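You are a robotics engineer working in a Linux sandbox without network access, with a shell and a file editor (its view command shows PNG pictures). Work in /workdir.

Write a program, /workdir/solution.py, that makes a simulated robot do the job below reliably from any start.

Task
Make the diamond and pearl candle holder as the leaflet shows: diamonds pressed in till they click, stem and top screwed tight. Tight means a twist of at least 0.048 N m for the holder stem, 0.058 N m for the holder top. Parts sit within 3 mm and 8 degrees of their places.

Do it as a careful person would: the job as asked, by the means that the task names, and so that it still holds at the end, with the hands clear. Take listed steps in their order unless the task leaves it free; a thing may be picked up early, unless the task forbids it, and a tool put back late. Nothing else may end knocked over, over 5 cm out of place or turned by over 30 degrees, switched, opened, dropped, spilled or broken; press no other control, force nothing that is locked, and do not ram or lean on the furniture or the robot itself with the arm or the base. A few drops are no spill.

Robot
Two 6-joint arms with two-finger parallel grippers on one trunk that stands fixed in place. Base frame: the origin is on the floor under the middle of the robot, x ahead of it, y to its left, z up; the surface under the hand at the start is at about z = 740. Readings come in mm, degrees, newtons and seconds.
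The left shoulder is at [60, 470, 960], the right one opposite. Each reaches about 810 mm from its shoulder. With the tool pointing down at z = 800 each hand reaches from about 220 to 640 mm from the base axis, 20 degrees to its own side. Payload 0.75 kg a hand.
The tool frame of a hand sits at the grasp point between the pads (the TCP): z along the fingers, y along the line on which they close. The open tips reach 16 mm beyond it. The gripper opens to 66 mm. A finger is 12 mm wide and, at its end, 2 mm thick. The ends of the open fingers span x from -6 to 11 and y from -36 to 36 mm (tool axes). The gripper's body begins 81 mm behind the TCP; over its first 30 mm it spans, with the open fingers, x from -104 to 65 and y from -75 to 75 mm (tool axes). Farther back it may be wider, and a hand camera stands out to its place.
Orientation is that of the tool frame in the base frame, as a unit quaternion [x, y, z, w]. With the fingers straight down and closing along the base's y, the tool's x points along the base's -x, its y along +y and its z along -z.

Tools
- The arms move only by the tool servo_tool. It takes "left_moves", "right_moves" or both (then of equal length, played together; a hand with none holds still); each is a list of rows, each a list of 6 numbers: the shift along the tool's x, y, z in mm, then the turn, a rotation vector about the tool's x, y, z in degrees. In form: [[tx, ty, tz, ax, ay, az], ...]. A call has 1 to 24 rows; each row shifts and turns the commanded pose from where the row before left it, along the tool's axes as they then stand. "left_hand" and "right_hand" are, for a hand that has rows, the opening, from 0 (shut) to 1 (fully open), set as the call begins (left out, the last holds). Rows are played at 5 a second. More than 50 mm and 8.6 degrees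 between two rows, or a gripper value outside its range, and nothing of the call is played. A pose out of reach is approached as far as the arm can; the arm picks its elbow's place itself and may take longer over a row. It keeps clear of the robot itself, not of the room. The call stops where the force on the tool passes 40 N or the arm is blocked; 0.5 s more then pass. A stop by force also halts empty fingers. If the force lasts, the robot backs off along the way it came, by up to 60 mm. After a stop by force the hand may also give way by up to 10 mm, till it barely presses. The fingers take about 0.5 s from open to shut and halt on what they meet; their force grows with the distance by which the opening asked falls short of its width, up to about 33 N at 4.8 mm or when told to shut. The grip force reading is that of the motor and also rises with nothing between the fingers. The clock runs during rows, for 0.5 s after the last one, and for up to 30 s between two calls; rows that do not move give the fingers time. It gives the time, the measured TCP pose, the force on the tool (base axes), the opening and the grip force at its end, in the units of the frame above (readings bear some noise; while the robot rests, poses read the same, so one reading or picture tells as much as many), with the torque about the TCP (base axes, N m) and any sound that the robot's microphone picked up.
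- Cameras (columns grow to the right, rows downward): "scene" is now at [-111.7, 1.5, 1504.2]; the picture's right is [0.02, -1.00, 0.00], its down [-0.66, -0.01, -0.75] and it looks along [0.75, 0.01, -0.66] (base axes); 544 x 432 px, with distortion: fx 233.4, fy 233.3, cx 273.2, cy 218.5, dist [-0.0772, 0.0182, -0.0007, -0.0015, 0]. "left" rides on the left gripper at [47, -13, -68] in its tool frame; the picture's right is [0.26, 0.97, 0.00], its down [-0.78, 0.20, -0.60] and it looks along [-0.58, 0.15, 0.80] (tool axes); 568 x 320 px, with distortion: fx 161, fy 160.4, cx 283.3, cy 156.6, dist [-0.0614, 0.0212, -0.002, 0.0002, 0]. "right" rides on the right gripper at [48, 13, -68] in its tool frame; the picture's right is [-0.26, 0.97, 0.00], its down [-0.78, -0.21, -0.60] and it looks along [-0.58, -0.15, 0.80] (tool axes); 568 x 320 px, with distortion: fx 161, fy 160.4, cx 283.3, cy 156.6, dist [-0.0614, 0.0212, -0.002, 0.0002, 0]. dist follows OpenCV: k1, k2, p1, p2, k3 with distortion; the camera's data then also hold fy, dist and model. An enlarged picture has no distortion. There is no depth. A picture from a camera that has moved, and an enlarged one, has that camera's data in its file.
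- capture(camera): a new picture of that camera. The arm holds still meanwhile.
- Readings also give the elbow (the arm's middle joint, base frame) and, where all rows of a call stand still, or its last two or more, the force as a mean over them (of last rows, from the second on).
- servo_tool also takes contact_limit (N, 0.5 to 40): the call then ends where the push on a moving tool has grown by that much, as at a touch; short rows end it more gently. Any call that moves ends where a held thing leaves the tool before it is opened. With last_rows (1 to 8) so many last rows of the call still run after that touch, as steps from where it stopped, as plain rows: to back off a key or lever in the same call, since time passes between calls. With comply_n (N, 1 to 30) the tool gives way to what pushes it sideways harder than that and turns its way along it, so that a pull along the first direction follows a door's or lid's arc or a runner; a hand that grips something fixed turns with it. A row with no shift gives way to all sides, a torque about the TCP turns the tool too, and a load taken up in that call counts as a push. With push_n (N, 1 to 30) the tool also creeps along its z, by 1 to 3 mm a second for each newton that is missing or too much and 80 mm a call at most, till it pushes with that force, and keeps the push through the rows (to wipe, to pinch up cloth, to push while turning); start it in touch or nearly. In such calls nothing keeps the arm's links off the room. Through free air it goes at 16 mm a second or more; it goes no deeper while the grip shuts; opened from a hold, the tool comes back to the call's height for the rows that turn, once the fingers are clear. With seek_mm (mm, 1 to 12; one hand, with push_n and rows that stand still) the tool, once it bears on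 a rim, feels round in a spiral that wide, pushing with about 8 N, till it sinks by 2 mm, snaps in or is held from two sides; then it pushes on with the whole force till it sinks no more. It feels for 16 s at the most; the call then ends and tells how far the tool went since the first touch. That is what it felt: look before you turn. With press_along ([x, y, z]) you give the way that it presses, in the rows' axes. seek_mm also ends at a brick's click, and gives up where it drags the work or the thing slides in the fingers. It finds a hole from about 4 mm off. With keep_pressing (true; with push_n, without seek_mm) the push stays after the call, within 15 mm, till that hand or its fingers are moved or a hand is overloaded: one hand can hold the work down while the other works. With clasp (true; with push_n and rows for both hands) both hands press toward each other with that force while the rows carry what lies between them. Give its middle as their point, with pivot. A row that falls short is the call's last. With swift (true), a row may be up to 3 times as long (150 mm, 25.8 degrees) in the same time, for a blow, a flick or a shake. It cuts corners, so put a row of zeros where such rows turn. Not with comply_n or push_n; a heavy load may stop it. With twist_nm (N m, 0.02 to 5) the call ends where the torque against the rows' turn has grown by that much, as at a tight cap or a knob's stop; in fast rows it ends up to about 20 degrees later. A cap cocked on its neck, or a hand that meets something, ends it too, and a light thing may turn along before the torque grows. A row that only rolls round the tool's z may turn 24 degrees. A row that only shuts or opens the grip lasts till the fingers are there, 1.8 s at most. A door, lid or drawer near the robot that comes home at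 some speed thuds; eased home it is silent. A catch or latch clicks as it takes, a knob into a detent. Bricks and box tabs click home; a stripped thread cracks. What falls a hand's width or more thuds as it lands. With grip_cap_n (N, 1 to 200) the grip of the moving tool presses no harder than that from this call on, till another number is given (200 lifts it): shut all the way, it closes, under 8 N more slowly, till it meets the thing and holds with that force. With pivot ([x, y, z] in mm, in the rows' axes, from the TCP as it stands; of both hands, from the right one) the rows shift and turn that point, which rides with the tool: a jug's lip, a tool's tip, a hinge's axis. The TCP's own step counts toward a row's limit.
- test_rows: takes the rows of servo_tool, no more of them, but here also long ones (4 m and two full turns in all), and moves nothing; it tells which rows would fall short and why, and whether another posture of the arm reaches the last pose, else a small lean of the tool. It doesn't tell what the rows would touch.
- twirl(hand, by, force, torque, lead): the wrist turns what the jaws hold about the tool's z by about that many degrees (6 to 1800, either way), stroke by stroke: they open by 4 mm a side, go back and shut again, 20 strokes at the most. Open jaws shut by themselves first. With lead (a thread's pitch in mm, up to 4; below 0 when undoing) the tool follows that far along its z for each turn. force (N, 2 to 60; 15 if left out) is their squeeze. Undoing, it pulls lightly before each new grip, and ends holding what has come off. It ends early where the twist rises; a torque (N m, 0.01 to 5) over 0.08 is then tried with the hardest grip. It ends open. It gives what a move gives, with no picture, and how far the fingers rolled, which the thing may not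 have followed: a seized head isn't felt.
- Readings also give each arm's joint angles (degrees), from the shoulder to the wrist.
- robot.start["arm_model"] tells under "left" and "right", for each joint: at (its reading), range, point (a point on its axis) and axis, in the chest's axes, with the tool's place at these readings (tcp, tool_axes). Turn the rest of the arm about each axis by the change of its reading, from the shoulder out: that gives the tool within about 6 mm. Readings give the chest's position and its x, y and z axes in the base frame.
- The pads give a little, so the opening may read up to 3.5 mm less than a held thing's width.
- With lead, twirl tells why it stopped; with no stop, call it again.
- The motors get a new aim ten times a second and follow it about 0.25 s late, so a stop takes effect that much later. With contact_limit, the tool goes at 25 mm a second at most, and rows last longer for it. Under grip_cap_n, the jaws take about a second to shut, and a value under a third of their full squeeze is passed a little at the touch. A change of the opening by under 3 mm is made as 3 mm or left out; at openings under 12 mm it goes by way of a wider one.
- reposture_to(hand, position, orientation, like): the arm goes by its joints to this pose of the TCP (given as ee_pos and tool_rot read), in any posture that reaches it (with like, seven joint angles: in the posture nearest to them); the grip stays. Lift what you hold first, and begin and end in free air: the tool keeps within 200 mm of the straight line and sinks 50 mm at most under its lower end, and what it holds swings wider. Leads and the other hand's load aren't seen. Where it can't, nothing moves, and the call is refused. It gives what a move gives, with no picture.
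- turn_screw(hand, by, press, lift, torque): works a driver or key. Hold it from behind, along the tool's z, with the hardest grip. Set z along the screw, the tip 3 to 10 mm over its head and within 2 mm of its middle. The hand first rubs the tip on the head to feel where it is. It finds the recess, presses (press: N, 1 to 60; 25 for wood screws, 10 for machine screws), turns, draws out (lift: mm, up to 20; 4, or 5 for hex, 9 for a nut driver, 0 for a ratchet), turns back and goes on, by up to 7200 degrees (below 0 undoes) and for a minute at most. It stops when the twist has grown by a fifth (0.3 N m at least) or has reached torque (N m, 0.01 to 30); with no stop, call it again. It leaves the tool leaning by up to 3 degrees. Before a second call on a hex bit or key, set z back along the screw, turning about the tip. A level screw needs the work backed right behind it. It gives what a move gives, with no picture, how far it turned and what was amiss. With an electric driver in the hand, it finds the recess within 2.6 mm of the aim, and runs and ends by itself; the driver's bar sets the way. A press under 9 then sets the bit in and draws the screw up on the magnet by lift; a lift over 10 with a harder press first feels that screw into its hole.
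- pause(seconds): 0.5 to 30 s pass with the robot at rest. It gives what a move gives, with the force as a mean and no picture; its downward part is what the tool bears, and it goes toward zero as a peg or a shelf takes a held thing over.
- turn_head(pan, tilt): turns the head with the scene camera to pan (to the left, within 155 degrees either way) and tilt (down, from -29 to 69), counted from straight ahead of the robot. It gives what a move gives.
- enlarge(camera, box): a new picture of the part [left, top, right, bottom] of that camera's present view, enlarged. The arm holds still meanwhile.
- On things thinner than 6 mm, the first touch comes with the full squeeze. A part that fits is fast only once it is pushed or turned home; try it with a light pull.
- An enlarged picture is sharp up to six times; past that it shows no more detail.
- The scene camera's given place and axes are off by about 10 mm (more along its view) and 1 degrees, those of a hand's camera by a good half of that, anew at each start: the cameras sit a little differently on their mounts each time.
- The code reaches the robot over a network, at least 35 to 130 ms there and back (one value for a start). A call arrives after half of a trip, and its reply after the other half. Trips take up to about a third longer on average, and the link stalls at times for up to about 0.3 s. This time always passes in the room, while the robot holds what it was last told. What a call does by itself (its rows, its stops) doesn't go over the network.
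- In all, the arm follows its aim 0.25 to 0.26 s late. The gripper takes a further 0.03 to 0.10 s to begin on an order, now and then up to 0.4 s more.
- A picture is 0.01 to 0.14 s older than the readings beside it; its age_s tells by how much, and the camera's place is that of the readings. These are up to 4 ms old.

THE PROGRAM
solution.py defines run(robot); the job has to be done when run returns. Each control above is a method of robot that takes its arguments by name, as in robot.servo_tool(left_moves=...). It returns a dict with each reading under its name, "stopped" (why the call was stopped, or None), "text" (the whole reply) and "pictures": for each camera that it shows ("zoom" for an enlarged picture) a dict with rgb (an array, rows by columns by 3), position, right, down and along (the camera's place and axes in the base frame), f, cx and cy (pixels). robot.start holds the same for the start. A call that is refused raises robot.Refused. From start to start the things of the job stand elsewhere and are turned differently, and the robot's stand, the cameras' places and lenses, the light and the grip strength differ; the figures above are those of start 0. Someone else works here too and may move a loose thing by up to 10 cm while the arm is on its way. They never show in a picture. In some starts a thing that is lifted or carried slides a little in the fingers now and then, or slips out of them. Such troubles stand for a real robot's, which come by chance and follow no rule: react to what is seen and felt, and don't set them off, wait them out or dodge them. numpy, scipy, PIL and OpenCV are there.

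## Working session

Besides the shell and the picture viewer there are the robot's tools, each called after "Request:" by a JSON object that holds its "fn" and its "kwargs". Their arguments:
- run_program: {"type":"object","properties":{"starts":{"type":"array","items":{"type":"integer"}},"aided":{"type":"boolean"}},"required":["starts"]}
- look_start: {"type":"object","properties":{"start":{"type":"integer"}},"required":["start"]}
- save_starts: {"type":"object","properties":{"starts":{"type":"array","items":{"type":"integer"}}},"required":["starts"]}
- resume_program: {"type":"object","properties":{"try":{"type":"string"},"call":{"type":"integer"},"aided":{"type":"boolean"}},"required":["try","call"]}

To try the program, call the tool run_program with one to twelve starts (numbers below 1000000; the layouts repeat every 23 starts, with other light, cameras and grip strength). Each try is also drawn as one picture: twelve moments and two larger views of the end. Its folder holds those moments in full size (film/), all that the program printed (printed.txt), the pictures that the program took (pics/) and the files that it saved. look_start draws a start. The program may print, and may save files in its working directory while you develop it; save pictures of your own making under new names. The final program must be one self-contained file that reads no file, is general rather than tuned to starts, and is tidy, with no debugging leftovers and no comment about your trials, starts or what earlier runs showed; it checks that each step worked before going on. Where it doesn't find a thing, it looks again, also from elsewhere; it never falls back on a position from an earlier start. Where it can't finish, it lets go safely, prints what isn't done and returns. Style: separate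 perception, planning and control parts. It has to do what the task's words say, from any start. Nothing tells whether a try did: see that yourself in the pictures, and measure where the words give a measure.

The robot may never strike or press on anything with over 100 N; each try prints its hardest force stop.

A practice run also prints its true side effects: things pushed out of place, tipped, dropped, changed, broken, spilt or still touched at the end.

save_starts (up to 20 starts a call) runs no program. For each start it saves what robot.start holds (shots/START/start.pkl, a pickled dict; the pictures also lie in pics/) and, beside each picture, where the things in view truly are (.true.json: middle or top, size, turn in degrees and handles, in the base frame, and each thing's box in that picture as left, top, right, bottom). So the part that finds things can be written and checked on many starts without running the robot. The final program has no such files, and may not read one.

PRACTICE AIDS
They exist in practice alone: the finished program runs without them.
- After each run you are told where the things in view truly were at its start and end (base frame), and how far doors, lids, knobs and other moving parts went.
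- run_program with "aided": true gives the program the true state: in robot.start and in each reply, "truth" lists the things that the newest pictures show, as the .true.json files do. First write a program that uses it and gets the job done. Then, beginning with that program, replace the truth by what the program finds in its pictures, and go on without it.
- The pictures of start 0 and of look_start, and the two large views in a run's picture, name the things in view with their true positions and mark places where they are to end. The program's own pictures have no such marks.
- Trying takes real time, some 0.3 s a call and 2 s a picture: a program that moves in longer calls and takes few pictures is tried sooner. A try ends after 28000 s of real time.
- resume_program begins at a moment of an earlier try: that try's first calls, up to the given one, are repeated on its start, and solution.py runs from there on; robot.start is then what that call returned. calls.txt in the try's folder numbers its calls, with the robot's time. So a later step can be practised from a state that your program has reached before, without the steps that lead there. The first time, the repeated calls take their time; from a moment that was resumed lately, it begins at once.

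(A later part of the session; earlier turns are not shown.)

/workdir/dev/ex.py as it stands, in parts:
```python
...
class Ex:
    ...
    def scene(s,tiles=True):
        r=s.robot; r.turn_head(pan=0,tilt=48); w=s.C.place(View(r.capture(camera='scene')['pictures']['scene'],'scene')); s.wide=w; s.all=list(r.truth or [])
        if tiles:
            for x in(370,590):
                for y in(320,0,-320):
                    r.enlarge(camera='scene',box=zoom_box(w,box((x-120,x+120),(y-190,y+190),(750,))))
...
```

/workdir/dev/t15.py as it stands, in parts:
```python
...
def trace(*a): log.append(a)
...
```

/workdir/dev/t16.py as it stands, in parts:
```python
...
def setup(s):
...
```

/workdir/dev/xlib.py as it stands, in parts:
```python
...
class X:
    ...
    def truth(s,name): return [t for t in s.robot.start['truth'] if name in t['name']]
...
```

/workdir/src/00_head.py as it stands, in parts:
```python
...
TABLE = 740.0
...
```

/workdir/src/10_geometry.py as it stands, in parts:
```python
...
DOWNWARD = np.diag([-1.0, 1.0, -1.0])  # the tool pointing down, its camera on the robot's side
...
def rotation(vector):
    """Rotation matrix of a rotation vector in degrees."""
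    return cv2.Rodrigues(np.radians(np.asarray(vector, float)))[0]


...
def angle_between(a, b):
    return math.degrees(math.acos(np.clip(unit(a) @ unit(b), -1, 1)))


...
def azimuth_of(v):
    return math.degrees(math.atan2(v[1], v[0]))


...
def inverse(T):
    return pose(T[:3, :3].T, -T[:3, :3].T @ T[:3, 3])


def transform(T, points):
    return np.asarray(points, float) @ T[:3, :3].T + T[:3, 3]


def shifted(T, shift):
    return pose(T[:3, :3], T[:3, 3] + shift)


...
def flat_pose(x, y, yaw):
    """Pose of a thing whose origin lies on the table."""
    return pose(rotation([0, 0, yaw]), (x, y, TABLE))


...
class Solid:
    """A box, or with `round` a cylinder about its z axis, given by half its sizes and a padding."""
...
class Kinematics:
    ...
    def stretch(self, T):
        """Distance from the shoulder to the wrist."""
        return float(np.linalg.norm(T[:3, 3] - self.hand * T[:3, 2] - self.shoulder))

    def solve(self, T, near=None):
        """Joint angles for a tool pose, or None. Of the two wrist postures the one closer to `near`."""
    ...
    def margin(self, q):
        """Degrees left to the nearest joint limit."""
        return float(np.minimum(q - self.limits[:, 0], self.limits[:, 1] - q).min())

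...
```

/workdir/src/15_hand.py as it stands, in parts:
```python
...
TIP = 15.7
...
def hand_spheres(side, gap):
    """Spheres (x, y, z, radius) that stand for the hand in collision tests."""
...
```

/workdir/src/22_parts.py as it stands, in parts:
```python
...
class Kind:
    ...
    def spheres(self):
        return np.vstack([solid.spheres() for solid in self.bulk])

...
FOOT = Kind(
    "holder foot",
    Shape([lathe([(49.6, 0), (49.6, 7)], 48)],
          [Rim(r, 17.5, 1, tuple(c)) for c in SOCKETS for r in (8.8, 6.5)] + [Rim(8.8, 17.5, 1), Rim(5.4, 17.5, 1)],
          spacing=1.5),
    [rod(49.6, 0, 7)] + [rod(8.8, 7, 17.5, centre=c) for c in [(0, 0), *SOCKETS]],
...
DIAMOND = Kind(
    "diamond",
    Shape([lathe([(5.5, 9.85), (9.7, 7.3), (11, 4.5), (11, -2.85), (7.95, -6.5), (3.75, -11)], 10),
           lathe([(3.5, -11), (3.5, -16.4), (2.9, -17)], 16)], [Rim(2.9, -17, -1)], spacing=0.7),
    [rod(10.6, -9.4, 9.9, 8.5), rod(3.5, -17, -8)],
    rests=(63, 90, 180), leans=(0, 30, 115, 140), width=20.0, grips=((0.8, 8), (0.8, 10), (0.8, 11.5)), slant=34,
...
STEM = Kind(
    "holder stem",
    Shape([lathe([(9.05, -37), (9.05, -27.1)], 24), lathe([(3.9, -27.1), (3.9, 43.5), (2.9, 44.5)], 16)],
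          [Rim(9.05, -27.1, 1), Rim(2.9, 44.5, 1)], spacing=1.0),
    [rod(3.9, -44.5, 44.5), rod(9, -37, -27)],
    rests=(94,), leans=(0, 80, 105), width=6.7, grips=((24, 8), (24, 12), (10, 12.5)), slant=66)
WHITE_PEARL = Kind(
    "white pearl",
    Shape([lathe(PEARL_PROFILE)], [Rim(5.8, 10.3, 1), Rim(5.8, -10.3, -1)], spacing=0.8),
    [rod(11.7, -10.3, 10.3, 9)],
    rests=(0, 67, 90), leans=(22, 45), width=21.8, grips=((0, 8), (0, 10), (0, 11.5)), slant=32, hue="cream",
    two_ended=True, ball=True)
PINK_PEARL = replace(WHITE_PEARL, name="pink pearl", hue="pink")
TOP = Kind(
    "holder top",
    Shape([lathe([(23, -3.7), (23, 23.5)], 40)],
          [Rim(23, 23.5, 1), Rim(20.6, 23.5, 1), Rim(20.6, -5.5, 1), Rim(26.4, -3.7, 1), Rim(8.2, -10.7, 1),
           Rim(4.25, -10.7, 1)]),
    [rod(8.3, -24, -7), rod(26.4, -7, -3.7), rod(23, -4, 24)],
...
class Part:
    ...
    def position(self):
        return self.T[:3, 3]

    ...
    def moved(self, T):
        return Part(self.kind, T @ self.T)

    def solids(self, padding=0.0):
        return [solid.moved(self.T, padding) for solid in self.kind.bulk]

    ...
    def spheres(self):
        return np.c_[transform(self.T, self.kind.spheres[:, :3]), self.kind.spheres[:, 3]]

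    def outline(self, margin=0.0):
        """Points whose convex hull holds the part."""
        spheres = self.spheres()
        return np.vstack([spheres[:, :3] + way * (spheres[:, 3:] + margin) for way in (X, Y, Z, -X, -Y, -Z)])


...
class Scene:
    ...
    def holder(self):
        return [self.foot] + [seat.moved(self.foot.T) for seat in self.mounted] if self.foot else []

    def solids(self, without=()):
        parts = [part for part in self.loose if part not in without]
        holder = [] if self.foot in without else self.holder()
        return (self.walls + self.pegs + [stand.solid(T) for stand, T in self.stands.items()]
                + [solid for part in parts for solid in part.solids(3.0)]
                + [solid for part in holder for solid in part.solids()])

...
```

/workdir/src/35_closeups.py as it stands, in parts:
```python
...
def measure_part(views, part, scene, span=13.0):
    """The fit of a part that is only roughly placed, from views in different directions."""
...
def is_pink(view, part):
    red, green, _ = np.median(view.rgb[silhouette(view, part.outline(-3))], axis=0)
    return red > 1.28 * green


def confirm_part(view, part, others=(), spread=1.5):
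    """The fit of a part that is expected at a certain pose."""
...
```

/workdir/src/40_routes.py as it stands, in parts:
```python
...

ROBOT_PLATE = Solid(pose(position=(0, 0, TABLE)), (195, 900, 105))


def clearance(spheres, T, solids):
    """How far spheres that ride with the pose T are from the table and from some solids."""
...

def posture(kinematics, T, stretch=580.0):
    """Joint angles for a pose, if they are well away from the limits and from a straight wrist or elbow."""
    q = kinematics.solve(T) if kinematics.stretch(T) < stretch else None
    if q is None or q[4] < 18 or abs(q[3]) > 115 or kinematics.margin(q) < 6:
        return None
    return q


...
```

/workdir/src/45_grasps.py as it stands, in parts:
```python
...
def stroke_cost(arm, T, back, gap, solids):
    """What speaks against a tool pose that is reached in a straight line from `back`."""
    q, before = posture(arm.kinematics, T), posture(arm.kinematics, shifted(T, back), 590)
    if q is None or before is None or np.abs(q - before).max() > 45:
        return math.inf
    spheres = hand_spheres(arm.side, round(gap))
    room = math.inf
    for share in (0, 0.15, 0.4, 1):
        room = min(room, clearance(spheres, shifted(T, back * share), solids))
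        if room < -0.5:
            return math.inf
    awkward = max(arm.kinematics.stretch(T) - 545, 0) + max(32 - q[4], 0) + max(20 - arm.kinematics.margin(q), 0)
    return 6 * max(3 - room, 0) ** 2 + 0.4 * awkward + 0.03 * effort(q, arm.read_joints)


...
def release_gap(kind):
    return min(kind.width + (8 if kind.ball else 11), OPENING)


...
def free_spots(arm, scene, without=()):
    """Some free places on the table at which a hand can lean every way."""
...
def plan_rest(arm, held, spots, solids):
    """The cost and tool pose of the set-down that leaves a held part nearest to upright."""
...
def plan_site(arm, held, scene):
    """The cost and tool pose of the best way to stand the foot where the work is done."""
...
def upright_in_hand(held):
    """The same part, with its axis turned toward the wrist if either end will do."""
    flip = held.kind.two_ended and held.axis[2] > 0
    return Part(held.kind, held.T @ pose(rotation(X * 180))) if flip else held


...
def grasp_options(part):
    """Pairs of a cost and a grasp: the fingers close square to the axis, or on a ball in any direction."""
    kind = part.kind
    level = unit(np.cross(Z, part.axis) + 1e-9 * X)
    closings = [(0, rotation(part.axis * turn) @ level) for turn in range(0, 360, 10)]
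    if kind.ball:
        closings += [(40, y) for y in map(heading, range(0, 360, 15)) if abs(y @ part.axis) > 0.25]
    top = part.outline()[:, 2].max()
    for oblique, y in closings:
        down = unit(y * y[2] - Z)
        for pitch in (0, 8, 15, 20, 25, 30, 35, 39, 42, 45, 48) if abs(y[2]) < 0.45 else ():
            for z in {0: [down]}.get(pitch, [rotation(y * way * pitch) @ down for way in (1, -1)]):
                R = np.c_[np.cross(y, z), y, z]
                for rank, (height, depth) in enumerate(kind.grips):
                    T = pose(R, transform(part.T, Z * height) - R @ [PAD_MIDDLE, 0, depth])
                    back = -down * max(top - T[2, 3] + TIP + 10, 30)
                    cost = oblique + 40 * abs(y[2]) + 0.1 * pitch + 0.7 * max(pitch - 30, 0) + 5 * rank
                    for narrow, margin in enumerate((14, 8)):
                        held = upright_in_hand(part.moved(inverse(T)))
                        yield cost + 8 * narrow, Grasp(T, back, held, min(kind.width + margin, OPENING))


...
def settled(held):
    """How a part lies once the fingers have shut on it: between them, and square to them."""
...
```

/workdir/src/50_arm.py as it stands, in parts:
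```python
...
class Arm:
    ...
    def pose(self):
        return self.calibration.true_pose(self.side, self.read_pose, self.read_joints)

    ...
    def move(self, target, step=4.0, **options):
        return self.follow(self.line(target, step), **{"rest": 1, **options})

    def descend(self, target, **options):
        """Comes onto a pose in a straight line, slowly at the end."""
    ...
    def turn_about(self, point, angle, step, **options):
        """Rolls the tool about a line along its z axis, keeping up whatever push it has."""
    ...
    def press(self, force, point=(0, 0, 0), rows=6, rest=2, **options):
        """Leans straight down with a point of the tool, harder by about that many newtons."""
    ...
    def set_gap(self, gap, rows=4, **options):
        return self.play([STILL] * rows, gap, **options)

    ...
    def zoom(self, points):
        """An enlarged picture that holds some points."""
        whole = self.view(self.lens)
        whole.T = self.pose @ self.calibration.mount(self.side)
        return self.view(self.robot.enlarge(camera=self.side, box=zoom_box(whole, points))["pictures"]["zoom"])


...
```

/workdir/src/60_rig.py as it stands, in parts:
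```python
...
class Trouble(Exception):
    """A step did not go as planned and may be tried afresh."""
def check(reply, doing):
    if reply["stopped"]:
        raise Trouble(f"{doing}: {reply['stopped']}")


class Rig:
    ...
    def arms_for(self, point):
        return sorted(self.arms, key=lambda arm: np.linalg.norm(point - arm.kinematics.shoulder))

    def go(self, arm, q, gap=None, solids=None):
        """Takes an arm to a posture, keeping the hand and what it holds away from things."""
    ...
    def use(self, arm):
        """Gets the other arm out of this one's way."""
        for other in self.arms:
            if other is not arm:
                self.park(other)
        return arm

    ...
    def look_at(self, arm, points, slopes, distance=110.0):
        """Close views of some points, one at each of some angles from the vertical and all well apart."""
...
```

```bash
cd /workdir; python3 - <<'E'
p='src/45_grasps.py'; s=open(p).read()
s=s.replace("q, before = posture(arm.kinematics, T), posture(arm.kinematics, shifted(T, back), 590)","q, before = (posture(arm.kinematics, end, REACH) for end in (T, shifted(T, back)))")
s=s.replace('''    awkward = max(arm.kinematics.stretch(T) - 545, 0) + max(32 - q[4], 0) + max(20 - arm.kinematics.margin(q), 0)
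''','''    stretch = arm.kinematics.stretch(T)
    awkward = np.maximum([stretch - 545, 4 * (stretch - 580), 32 - q[4], 20 - arm.kinematics.margin(q)], 0).sum()
''')
open(p,'w').write(s)
p='src/40_routes.py'; s=open(p).read()
s=s.replace("ROBOT_PLATE = Solid(pose(position=(0, 0, TABLE)), (195, 900, 105))\n","ROBOT_PLATE = Solid(pose(position=(0, 0, TABLE)), (195, 900, 105))\nREACH = 598.0  # the farthest that a wrist is taken from its shoulder\n")
open(p,'w').write(s)
E
timeout 280 python3 dev/t16.py 4 6 8 9 > /tmp/a.txt & cd /workdir; timeout 280 python3 dev/t16.py 13 16 18 19 > /tmp/b.txt; wait; cat /tmp/a.txt /tmp/b.txt; grep -A18 "start 8 " /tmp/all.txt | grep -i "stand\|116\|647";  grep -A18 "start 13 " /tmp/all.txt | grep -i "stand\|590"
```

```text
4 foR t0:52/30/30 | diL t122:170/30/92 | diL t0:16/20/20 | diL t0:15/20/20 | diL t90:166/0/90 | diL t90:173/8/98 | diR t90:NONE [639.44  30.57 750.  ] | stL t0:31/25/25 | peR t0:8/0/0 | peR t90:181/30/60 | peR t0:8/0/0 | toR t0:32/25/25 | baR t0:32/8/8 | caR t0:21/8/8
6 foR t0:18/0/0 | diL t90:166/0/90 | diL t180:349/30/150(4s) | diL t90:166/0/90 | diL t0:14/20/20 | diR t90:205/22/70 | diR t90:NONE [612.05  31.91 750.  ] | stL t0:28/20/20 | peR t0:8/0/0 | peR t0:8/0/0 | peR t0:8/0/0 | toR t0:20/8/8 | baR t0:24/0/0 | caR t0:10/0/0
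8 foR t0:32/25/25 | diL t63:28/30/33 | diL t180:344/30/150(5s) | diL t90:165/0/90 | diL t90:228/35/61(4s) | diL t90:180/15/105(3s) | diR t116:NONE [615.8  155.38 751.42] | stL t0:25/8/8 | peR t0:13/0/0 | peR t0:10/0/0 | peL t0:NONE [ 647. -191.  750.] | toR t0:25/15/15 | baR t15:20/16/1 | caR t0:10/0/0
9 foL t0:32/25/25 | diL t63:52/31/33 | diL t90:165/0/90 | diL t0:14/20/20 | diL t0:14/20/20 | diL t90:168/0/90 | diL t90:NONE [641.77 -44.38 750.  ] | stL t0:29/20/20 | peR t0:8/0/0 | peR t0:11/0/0 | peR t0:29/8/8 | toL t0:207/48/48 | baR t0:9/0/0 | caR t0:18/0/0
13 foR t0:30/20/20 | diL t90:165/0/90 | diL t63:25/30/33 | diL t90:166/0/90 | diL t90:166/0/90 | diL t90:167/0/90 | diL t90:NONE [592.72 -57.36 750.  ] | stL t0:19/8/8 | peR t90:205/31/60 | peR t0:27/15/15 | peR t0:11/0/0 | toR t0:21/8/8 | baR t25:43/12/22 | caR t0:12/0/0
16 foR t0:35/25/25 | diL t90:166/0/90 | diL t143:182/30/113(6s) | diL t0:14/20/20 | diL t0:26/25/25 | diL t90:172/8/98 | diR t90:NONE [687.81 122.49 750.  ] | stL t0:39/30/30 | peR t0:11/0/0 | peR t0:11/0/0 | peR t0:11/0/0 | toR t0:27/15/15 | baR t21:20/15/6 | caR t0:14/0/0
18 foL t0:25/15/15 | diL t63:207/8/68(3s) | diL t90:166/0/90 | diL t0:13/20/20 | diL t0:13/20/20 | diL t90:284/21/98 | diL t63:175/15/78 | stL t0:20/8/8 | peR t90:187/30/60 | peR t0:10/0/0 | peR t113:365/35/62 | toR t0:20/8/8 | baR t0:23/0/0 | caR t0:10/0/0
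19 foR t0:25/8/8 | diL t120:221/30/96(27s) | diL t90:167/0/90 | diL t0:14/20/20 | diR t90:232/39/55(4s) | diL t90:168/0/90 | diL t90:239/39/67 | stL t0:25/8/8 | peR t0:11/0/0 | peR t0:10/0/0 | peR t0:10/0/0 | toR t0:24/15/15 | baR t0:22/0/0 | caR t0:9/0/0
   large white pearl  [647, -191, 750] [22, 23, 21] -86 0 [740, 761]
   large diamond      [613, 157, 753] [21, 22, 27] -30 116 [737, 770]
   diamond stand      [520, 170, 747] [160, 170, 15] -90 0 [740, 755]
   pearl stand        [535, -250, 750] [200, 200, 20] -90 0 [740, 760]
   large diamond      [590, -55, 750] [21, 22, 27] -41 90 [740, 761]
   diamond stand      [520, 220, 747] [160, 170, 15] -90 0 [740, 755]
```

```bash
cd /workdir; cat > dev/t17.py <<'E'
exec(open('/workdir/dev/t16.py').read().split("if __name__")[0])
from collections import Counter
for s,xy in((4,(639,30)),(6,(612,32)),(8,(615,155)),(8,(647,-191)),(9,(642,-44)),(13,(592,-57)),(16,(687,122))):
    rig=setup(s); sc=rig.scene; sc.foot=Part(FOOT,flat_pose(335,0,0)); p=min(sc.loose,key=lambda p:np.linalg.norm(p.position[:2]-xy))
    sc.loose=[q for q in sc.loose if q is p or q.kind is not DIAMOND]
    a=rig.arms_for(p.position)[0]; c=Counter(); best=(-99,)
    for cost,g in grasp_options(p):
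        st=a.kinematics.stretch(g.tool)
        if st>598: c['far']+=1; continue
        q=posture(a.kinematics,g.tool,598)
        if q is None: c['post']+=1; continue
        if posture(a.kinematics,shifted(g.tool,g.back),598) is None: c['back']+=1; continue
        sp=hand_spheres(a.side,round(g.gap)); r0=clearance(sp,g.tool,[]); r1=clearance(sp,g.tool,sc.solids([p])); r2=clearance(sp,g.tool,p.solids())
        best=max(best,(min(r1,r2),r0,r1,r2,angle_between(g.tool[:3,2],-Z),st,g.held.position[2]))
        c['table' if r0<-.5 else 'other' if r1<-.5 else 'own' if r2<-.5 else 'ok']+=1
    print(s,xy,a.side,dict(c),np.array(best),[ (k.name,T[:2,3]) for k,T in sc.stands.items()])
E
python3 dev/t17.py
```

```text
4 (639, 30) left {'far': 3654, 'post': 126} [-99] [('diamond stand', array([570., 170.]))]
6 (612, 32) left {'far': 3510, 'post': 254, 'other': 16} [-16.26   4.03 -16.26   1.37  42.   565.73  11.25] [('diamond stand', array([520., 120.]))]
8 (615, 155) left {'far': 2706, 'post': 740, 'other': 416, 'table': 164, 'back': 6} [ -0.9   -0.9   -0.9   -0.9   30.36 573.55  10.94] [('diamond stand', array([520., 170.])), ('pearl stand', array([ 535., -250.]))]
8 (647, -191) right {'far': 3436, 'post': 490, 'other': 580, 'table': 24, 'back': 6} [ -1.1    4.4   -1.1    3.59  25.   577.44  11.5 ] [('diamond stand', array([520., 170.])), ('pearl stand', array([ 535., -250.]))]
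9 (642, -44) right {'far': 3542, 'post': 238} [-99] [('diamond stand', array([570., 220.]))]
13 (592, -57) right {'far': 3244, 'post': 336, 'other': 191, 'table': 8, 'own': 1} [ -0.72   4.24  -0.57  -0.72  30.   575.65  11.58] [('diamond stand', array([520., 220.]))]
16 (687, 122) left {'far': 3540, 'post': 240} [-99] [('diamond stand', array([570., 120.])), ('pearl stand', array([ 584., -298.]))]
```

```bash
cd /workdir; cat > dev/t18.py <<'E'
exec(open('/workdir/dev/t16.py').read().split("if __name__")[0])
rig=setup(4); a=rig.arms[0]; k=a.kinematics; print(k.limits,k.bend,k.upper,k.fore,k.hand,k.shoulder,k.signs)
for d in(560,570,580,585,590,595,598,602):
  for t in (30,48):
    T=pose(rotation(Y*-t)@DOWNWARD); dz=752+200*math.cos(math.radians(t))-960
    w=k.shoulder+[math.sqrt(d*d-dz*dz),0,dz]; T[:3,3]=w+200*T[:3,2]; q=k.solve(T); print(d,t,T[0,3]-60,q,k.margin(q))
E
python3 dev/t18.py
```

```text
[[-175.  175.]
 [-104.   70.]
 [   2.  178.]
 [-175.  175.]
 [-105.  126.]
 [-175.  175.]] 11.238372855885572 305.8756283197471 299.9438947536689 199.8246731512402 [ 60. 470. 960.] [-1.  1.  1. -1.  1. -1.]
560 30 658.9179846765223 [-0.   60.17 56.05 -0.   33.79 -0.  ] 9.83374406506195
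560 48 703.6949392953122 [-0.   64.22 56.02 -0.   11.76 -0.  ] 5.77775682992862
570 30 668.9370031865262 [-0.   62.7  50.79 -0.   36.51 -0.  ] 7.297308930764174
570 48 713.7822502442162 [-0.   66.69 50.76 -0.   14.55 -0.  ] 3.3114735621645934
580 30 678.9553640781518 [-0.   65.63 44.75 -0.   39.62 -0.  ] 4.37268994325278
580 48 723.8665123004662 [-0.   69.55 44.72 -0.   17.73 -0.  ] 0.4536987355811988
585 30 683.9643084939912 [-0.   67.31 41.3  -0.   41.4  -0.  ] 2.6935315246300036
585 48 728.907549668794 [-0.   71.19 41.26 -0.   19.54 -0.  ] -1.1935200546990217
590 30 688.9731009094263 [-0.   69.2  37.4  -0.   43.39 -0.  ] 0.7955949278269117
590 48 733.9478830491104 [-0.   73.06 37.36 -0.   21.58 -0.  ] -3.0608693800571416
595 30 693.9817451697193 [-0.   71.44 32.83 -0.   45.73 -0.  ] -1.438535285369582
595 48 738.987530472835 [-0.   75.27 32.78 -0.   23.95 -0.  ] -5.266575719579521
598 30 696.9868621626989 [-0.   73.04 29.56 -0.   47.4  -0.  ] -3.042801237898118
598 48 742.0109969387173 [-0.   76.86 29.5  -0.   25.64 -0.  ] -6.85580112458608
602 30 700.9936052861672 [-0.   75.8  23.95 -0.   50.25 -0.  ] -5.795760705387025
602 48 746.0419175114857 [-0.   79.6  23.87 -0.   28.54 -0.  ] -9.59569848718266
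```

```bash
cd /workdir; python3 - <<'E'
p='src/45_grasps.py'; s=open(p).read()
s=s.replace("q, before = (posture(arm.kinematics, end, REACH) for end in (T, shifted(T, back)))","q, before = (posture(arm.kinematics, end, BARELY) for end in (T, shifted(T, back)))")
s=s.replace('''    stretch = arm.kinematics.stretch(T)
    awkward = np.maximum([stretch - 545, 4 * (stretch - 580), 32 - q[4], 20 - arm.kinematics.margin(q)], 0).sum()
''','''    margin = arm.kinematics.margin(q)
    awkward = np.maximum([arm.kinematics.stretch(T) - 545, 32 - q[4], 60 - 4 * q[4], 20 - margin, 60 - 12 * margin], 0).sum()
''')
s=s.replace("(0, 8, 15, 20, 25, 30, 35, 39, 42, 45, 48)","(0, 8, 15, 20, 25, 30, 35, 39, 42, 45, 48, 51)")
open(p,'w').write(s)
p='src/40_routes.py'; s=open(p).read()
s=s.replace("REACH = 598.0  # the farthest that a wrist is taken from its shoulder\n","BARELY = 1.0  # the least margin, in degrees, with which a posture is used\n")
s=s.replace('''def posture(kinematics, T, stretch=580.0):
    """Joint angles for a pose, if they are well away from the limits and from a straight wrist or elbow."""
    q = kinematics.solve(T) if kinematics.stretch(T) < stretch else None
    if q is None or q[4] < 18 or abs(q[3]) > 115 or kinematics.margin(q) < 6:
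''','''def posture(kinematics, T, margin=6.0):
    """Joint angles for a pose, if they keep away from the limits and from a straight wrist or elbow."""
    q = kinematics.solve(T) if kinematics.stretch(T) < 598 - 3 * margin else None
    if q is None or q[4] < 6 + 2 * margin or abs(q[3]) > 115 or kinematics.margin(q) < margin:
''')
open(p,'w').write(s)
E
sed -i 's/,598)/,1)/g' dev/t17.py; python3 dev/t17.py
```

```text
4 (639, 30) left {'far': 3966, 'post': 120, 'other': 22, 'ok': 6, 'own': 6, 'table': 20} [  0.7    0.72   0.72   0.7   51.   574.2    8.24] [('diamond stand', array([570., 170.]))]
6 (612, 32) left {'far': 3798, 'post': 104, 'other': 198, 'table': 40} [ -6.51   3.29  -6.51  -0.05  35.   588.73  11.4 ] [('diamond stand', array([520., 120.]))]
8 (615, 155) left {'far': 2934, 'other': 641, 'post': 544, 'table': 293, 'back': 4} [ -0.9   -0.9   -0.9   -0.9   30.36 573.55  10.94] [('diamond stand', array([520., 170.])), ('pearl stand', array([ 535., -250.]))]
8 (647, -191) right {'far': 3724, 'post': 198, 'other': 951, 'ok': 17, 'table': 76, 'back': 2} [  2.87   4.6    2.87   4.6   20.   582.75  11.5 ] [('diamond stand', array([520., 170.])), ('pearl stand', array([ 535., -250.]))]
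9 (642, -44) right {'far': 3834, 'post': 160, 'table': 78, 'ok': 55, 'own': 1, 'other': 12} [  4.03   4.03   4.03   4.03  42.   579.91  11.91] [('diamond stand', array([570., 220.]))]
13 (592, -57) right {'far': 3508, 'post': 144, 'other': 423, 'ok': 9, 'own': 10, 'table': 46} [  1.31   3.51   1.46   1.31  30.   581.23  11.28] [('diamond stand', array([520., 220.]))]
16 (687, 122) left {'far': 3828, 'post': 210, 'other': 80, 'table': 22} [ -3.04  -0.08  -3.04  -0.08  48.   571.12  11.  ] [('diamond stand', array([570., 120.])), ('pearl stand', array([ 584., -298.]))]
```

```bash
cd /workdir
cat > src/70_handling.py <<'E'
# ======================================================================================
# Control: taking, putting down and mounting
# ======================================================================================

SURE = 0.33  # share of an outline that has to lie on edges for a part to count as seen
FINGERTIPS = np.array([4.2, 0.0, TIP])  # the middle of the shut fingers' end


class Worker:
    """Handles the parts, and checks after each move that it did what it was meant to."""

    def __init__(self, rig):
        self.rig, self.scene = rig, rig.scene

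    def inspect(self, part):
        """Measures a roughly placed part from close by; tells whether it is there."""
        arm = self.rig.use(self.rig.arms_for(part.position)[0])
        views = self.rig.look_at(arm, part.outline(12), (10, 40))
        fit = measure_part(views, part, self.scene)
        trace_fit("inspect " + part.kind.name, fit, part, views)
        if fit.support < SURE:
            return False
        part.T = fit.T
        if part.kind in (WHITE_PEARL, PINK_PEARL):
            part.kind = PINK_PEARL if is_pink(views[0], part) else WHITE_PEARL
        return True

    def reach(self, arm, T, doing, tolerance=3.0):
        """Comes straight onto a pose; goes back if something is in the way."""
        start = arm.pose
        reply = arm.descend(T)
        miss = arm.pose[:3, 3] - T[:3, 3]
        trace("  reach", doing, miss, reply["stopped"])
        if reply["stopped"] or np.linalg.norm(miss) > tolerance:
            arm.move(start, 8.0, learn=False)
            raise Trouble(f"{doing}: {reply['stopped'] or 'something is in the way'}")

    def shut(self, arm, kind):
        """Closes the fingers and tells whether they hold something as wide as a part of that kind."""
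        arm.set_gap(0, 5 if kind.squeeze > 40 else 8, grip_cap_n=kind.squeeze)
        trace("  shut", arm.gap)
        return abs(arm.gap - kind.width) < 3.5

    def let_go(self, arm, kind, rise):
        arm.set_gap(release_gap(kind), 3)
        arm.held = None
        arm.move(shifted(arm.pose, Z * rise), 7.0)

    def pick(self, arm, part, grasp):
        """Takes a part after a last look at it, and lifts it."""
        self.rig.go(self.rig.use(arm), posture(arm.kinematics, shifted(grasp.tool, grasp.back), BARELY), grasp.gap)
        view = arm.zoom(part.outline(7))
        fit = confirm_part(view, part)
        trace_fit("  confirm", fit, part, [view])
        if fit.support < 0.8 * SURE:
            raise Trouble(f"the {part.kind.name} is no longer where it was")
        shift = fit.T[:3, 3] - part.position
        part.T = shifted(part.T, shift)
        self.reach(arm, shifted(grasp.tool, shift), f"reaching for the {part.kind.name}")
        if not self.shut(arm, part.kind):
            arm.set_gap(grasp.gap, 3)
            arm.move(shifted(arm.pose, grasp.back), 7.0)
            raise Trouble(f"the fingers missed the {part.kind.name}")
        arm.held = settled(upright_in_hand(part.moved(inverse(arm.pose))))
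        self.scene.loose = [other for other in self.scene.loose if other is not part]
        check(arm.move(shifted(arm.pose, grasp.back), 6.0), f"lifting the {part.kind.name}")
        self.measure_held(arm)

    def measure_held(self, arm):
        """Looks how the part lies between the fingers now."""
        held = arm.held
        if abs(arm.gap - held.kind.width) > 4.5:
            raise Trouble(f"the {held.kind.name} has left the fingers")
        if held.kind is not FOOT:
            view = arm.zoom(transform(arm.pose, held.outline(7)))
            fit = measure_held(view, held)
            trace_fit("  held", fit, held, [view], view.hand)
            if fit.support > 0.6 * SURE:
                arm.held = Part(held.kind, fit.T)

    def measure_holder(self, arm, span=6.0):
        """Looks where the holder stands now."""
        points = np.vstack([part.outline(span) for part in self.scene.holder()])
        view = arm.zoom(points)
        fit = measure_holder(view, self.scene, [arm.held.moved(view.hand)] if arm.held else [], span)
        trace_fit("  holder", fit, self.scene.foot, [view])
        if fit.support < SURE:
            raise Trouble("the holder is no longer where it was")
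        self.scene.foot.T = flat_pose(*fit.T[:2, 3], azimuth_of(fit.T[:3, 0]))

    def set_down(self, arm):
        """Leaves the held part on the table, as near to upright as the hand can put it, and returns it."""
        kind = arm.held.kind
        solids = self.scene.solids([self.scene.foot] if kind is FOOT else [])
        if kind is FOOT:
            _, T = plan_site(arm, arm.held, self.scene)
        else:
            _, T = plan_rest(arm, arm.held, free_spots(arm, self.scene), solids)
        if T is None:
            raise Trouble(f"there is no way to put the {kind.name} down")
        planned = arm.held
        self.rig.go(arm, posture(arm.kinematics, shifted(T, Z * 35), BARELY), solids=solids)
        self.measure_held(arm)
        lowest = [(part.spheres()[:, 2] - part.spheres()[:, 3]).min() for part in (planned.moved(T), arm.held.moved(T))]
        self.reach(arm, shifted(T, Z * (lowest[0] - lowest[1])), f"putting the {kind.name} down", 6.0)
        part = arm.held.moved(arm.pose)
        self.let_go(arm, kind, 35)
        if kind is FOOT:
            self.scene.foot.T = flat_pose(*part.position[:2], azimuth_of(part.T[:3, 0]))
        else:
            self.scene.loose.append(part)
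        return part

    def insert(self, arm, seat, T):
        """Lowers the held part onto its seat and lets it go there."""
        kind, height = seat.kind, seat.entry - seat.proud
        self.rig.go(arm, posture(arm.kinematics, shifted(T, Z * (height + HOVER)), BARELY))
        for _ in range(4):
            self.measure_held(arm)
            self.measure_holder(arm)
            T = upright_over(arm.pose, arm.held, transform(self.scene.foot.T, seat.position) + Z * seat.proud)
            if posture(arm.kinematics, T, BARELY) is None:
                raise Trouble(f"the {kind.name} has swung in the fingers")
            check(arm.descend(shifted(T, Z * (height + 3))), f"bringing the {kind.name} to its place")
            trace_truth("  over", arm, T)
            for stop in (max(height - 5.5, 0), 0)[:1 + (height > 5.5)]:
                reply = arm.move(shifted(T, Z * stop), 2.5 if stop or height < 8 else 4.0, learn=False)
                trace_truth("  in", arm, shifted(T, Z * stop))
                if reply["stopped"] or arm.pose[2, 3] - T[2, 3] > stop + 2.5:
                    break
            else:
                if kind in (STEM, TOP):
                    arm.press(5, arm.held.position, 3)
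                    trace_truth("  pressed", arm, T)
                    arm.press(-5, arm.held.position, 1, 0)
                return self.let_go(arm, kind, height + HOVER)
            arm.move(shifted(T, Z * (height + HOVER)), 5.0, learn=False)
        raise Trouble(f"the {kind.name} does not go into its place")

    def sits(self, arm, seat, proud=0.0):
        """Looks from the side whether a part is in its place on the holder."""
        expected = Part(seat.kind, shifted(self.scene.foot.T @ seat.T, Z * proud))
        view, = self.rig.look_at(arm, np.vstack([expected.outline(8), self.scene.foot.outline()]), (50,), 70,
                                 expected.solids())
        fit = measure_holder(view, self.scene, [expected])
        trace_fit("  holder", fit, self.scene.foot, [view])
        if fit.support < SURE:
            raise Trouble("the holder is no longer where it was")
        self.scene.foot.T = flat_pose(*fit.T[:2, 3], azimuth_of(fit.T[:3, 0]))
        expected = Part(seat.kind, shifted(fit.T @ seat.T, Z * proud))
        view = arm.zoom(expected.outline(8))
        fit = confirm_part(view, expected, self.scene.holder())
        trace_fit("  sits", fit, expected, [view])
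        return fit.support > 0.8 * SURE and np.linalg.norm(fit.T[:3, 3] - expected.position) < 3.0

    def press_home(self, arm, seat):
        """Presses on a diamond with the shut fingers, harder and harder until it clicks."""
        def top():
            return transform(self.scene.foot.T, seat.position) + Z * (DIAMOND.height(180) + 1.0)

        loose = seat.moved(self.scene.foot.T)
        _, T = plan_upright(arm, top(), FINGERTIPS, 0, self.scene.solids())
        if T is None:
            raise Trouble("a diamond is out of reach")
        self.rig.go(arm, posture(arm.kinematics, shifted(T, Z * 22), BARELY), 0, self.scene.solids() + loose.solids())
        self.measure_holder(arm)
        self.reach(arm, pose(T[:3, :3], top() - T[:3, :3] @ FINGERTIPS), "reaching for a diamond", 4.0)
        for more in (15, 6, 6, 6):
            reply = arm.press(more, FINGERTIPS, 5 if more > 10 else 3, 3, grip_cap_n=200)
            trace("  press", more, reply[arm.side + "_force"], arm.pose[:3, 3] - T[:3, 3], arm.heard)
            if "snap" in arm.heard or reply["stopped"]:
                break
        arm.move(shifted(T, Z * 25), 6.0, learn=False)
        return "snap" in arm.heard

    def screw(self, arm, seat, thread):
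        """Turns a part that stands on its thread, stroke by stroke, until it is tight."""
        kind, axis = seat.kind, np.array([thread.offset, 0, thread.depth])
        solids = self.scene.solids() + seat.moved(shifted(self.scene.foot.T, Z * seat.proud)).solids()
        turned, stops = 0.0, 0

        def grip_pose():
            place = transform(self.scene.foot.T, seat.position) + Z * (thread.height + seat.proud)
            return wound_back(arm, place - Z * min(turned / 360 * thread.pitch, seat.proud), axis)

        self.rig.go(arm, posture(arm.kinematics, shifted(grip_pose(), Z * thread.clear), BARELY), thread.gap, solids)
        while stops < 2:
            if turned > 6 * 360:
                raise Trouble(f"the {kind.name} does not get tight")
            self.measure_holder(arm)
            self.reach(arm, grip_pose(), f"reaching for the {kind.name}", 4.0)
            arm.set_gap(0, 5 if thread.squeeze > 40 else 7, grip_cap_n=thread.squeeze)
            if abs(arm.gap - kind.width) > 3.5:
                arm.set_gap(thread.gap, 3)
                arm.move(shifted(arm.pose, Z * thread.clear), 7.0)
                raise Trouble(f"the fingers missed the {kind.name}")
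            arm.press(thread.push, axis, 2, 1)
            before = arm.pose
            reply = arm.turn_about(axis, STROKE, *((7.5, ) if not stops else (2.5, )),
                                   twist_nm=thread.tight if stops else thread.seated)
            stroke = rolled(before, arm.pose)
            turned += stroke
            stops = stops + 1 if reply["stopped"] and (not stops or stroke < 45) else int(bool(reply["stopped"]))
            trace_turn(f"  stroke {stroke:.0f} {turned:.0f} {stops}", arm, reply)
            if stops == 2:
                arm.press(thread.push, axis, 2, 1)
                trace_turn("  extra", arm, arm.turn_about(axis, thread.extra, 2.5))
            arm.set_gap(thread.gap, 3)
            self.scene.foot.T[:2, 3] = transform(arm.pose, axis)[:2]
            check(arm.move(shifted(arm.pose, Z * 14), 7.0, learn=False), f"letting go of the {kind.name}")
            if stops < 2:
                check(arm.roll_to(posture(arm.kinematics, shifted(grip_pose(), Z * 14), BARELY)), "turning the wrist back")
        arm.move(shifted(arm.pose, Z * (thread.clear - 14)), 7.0)


E
```

```text
(no output)
```

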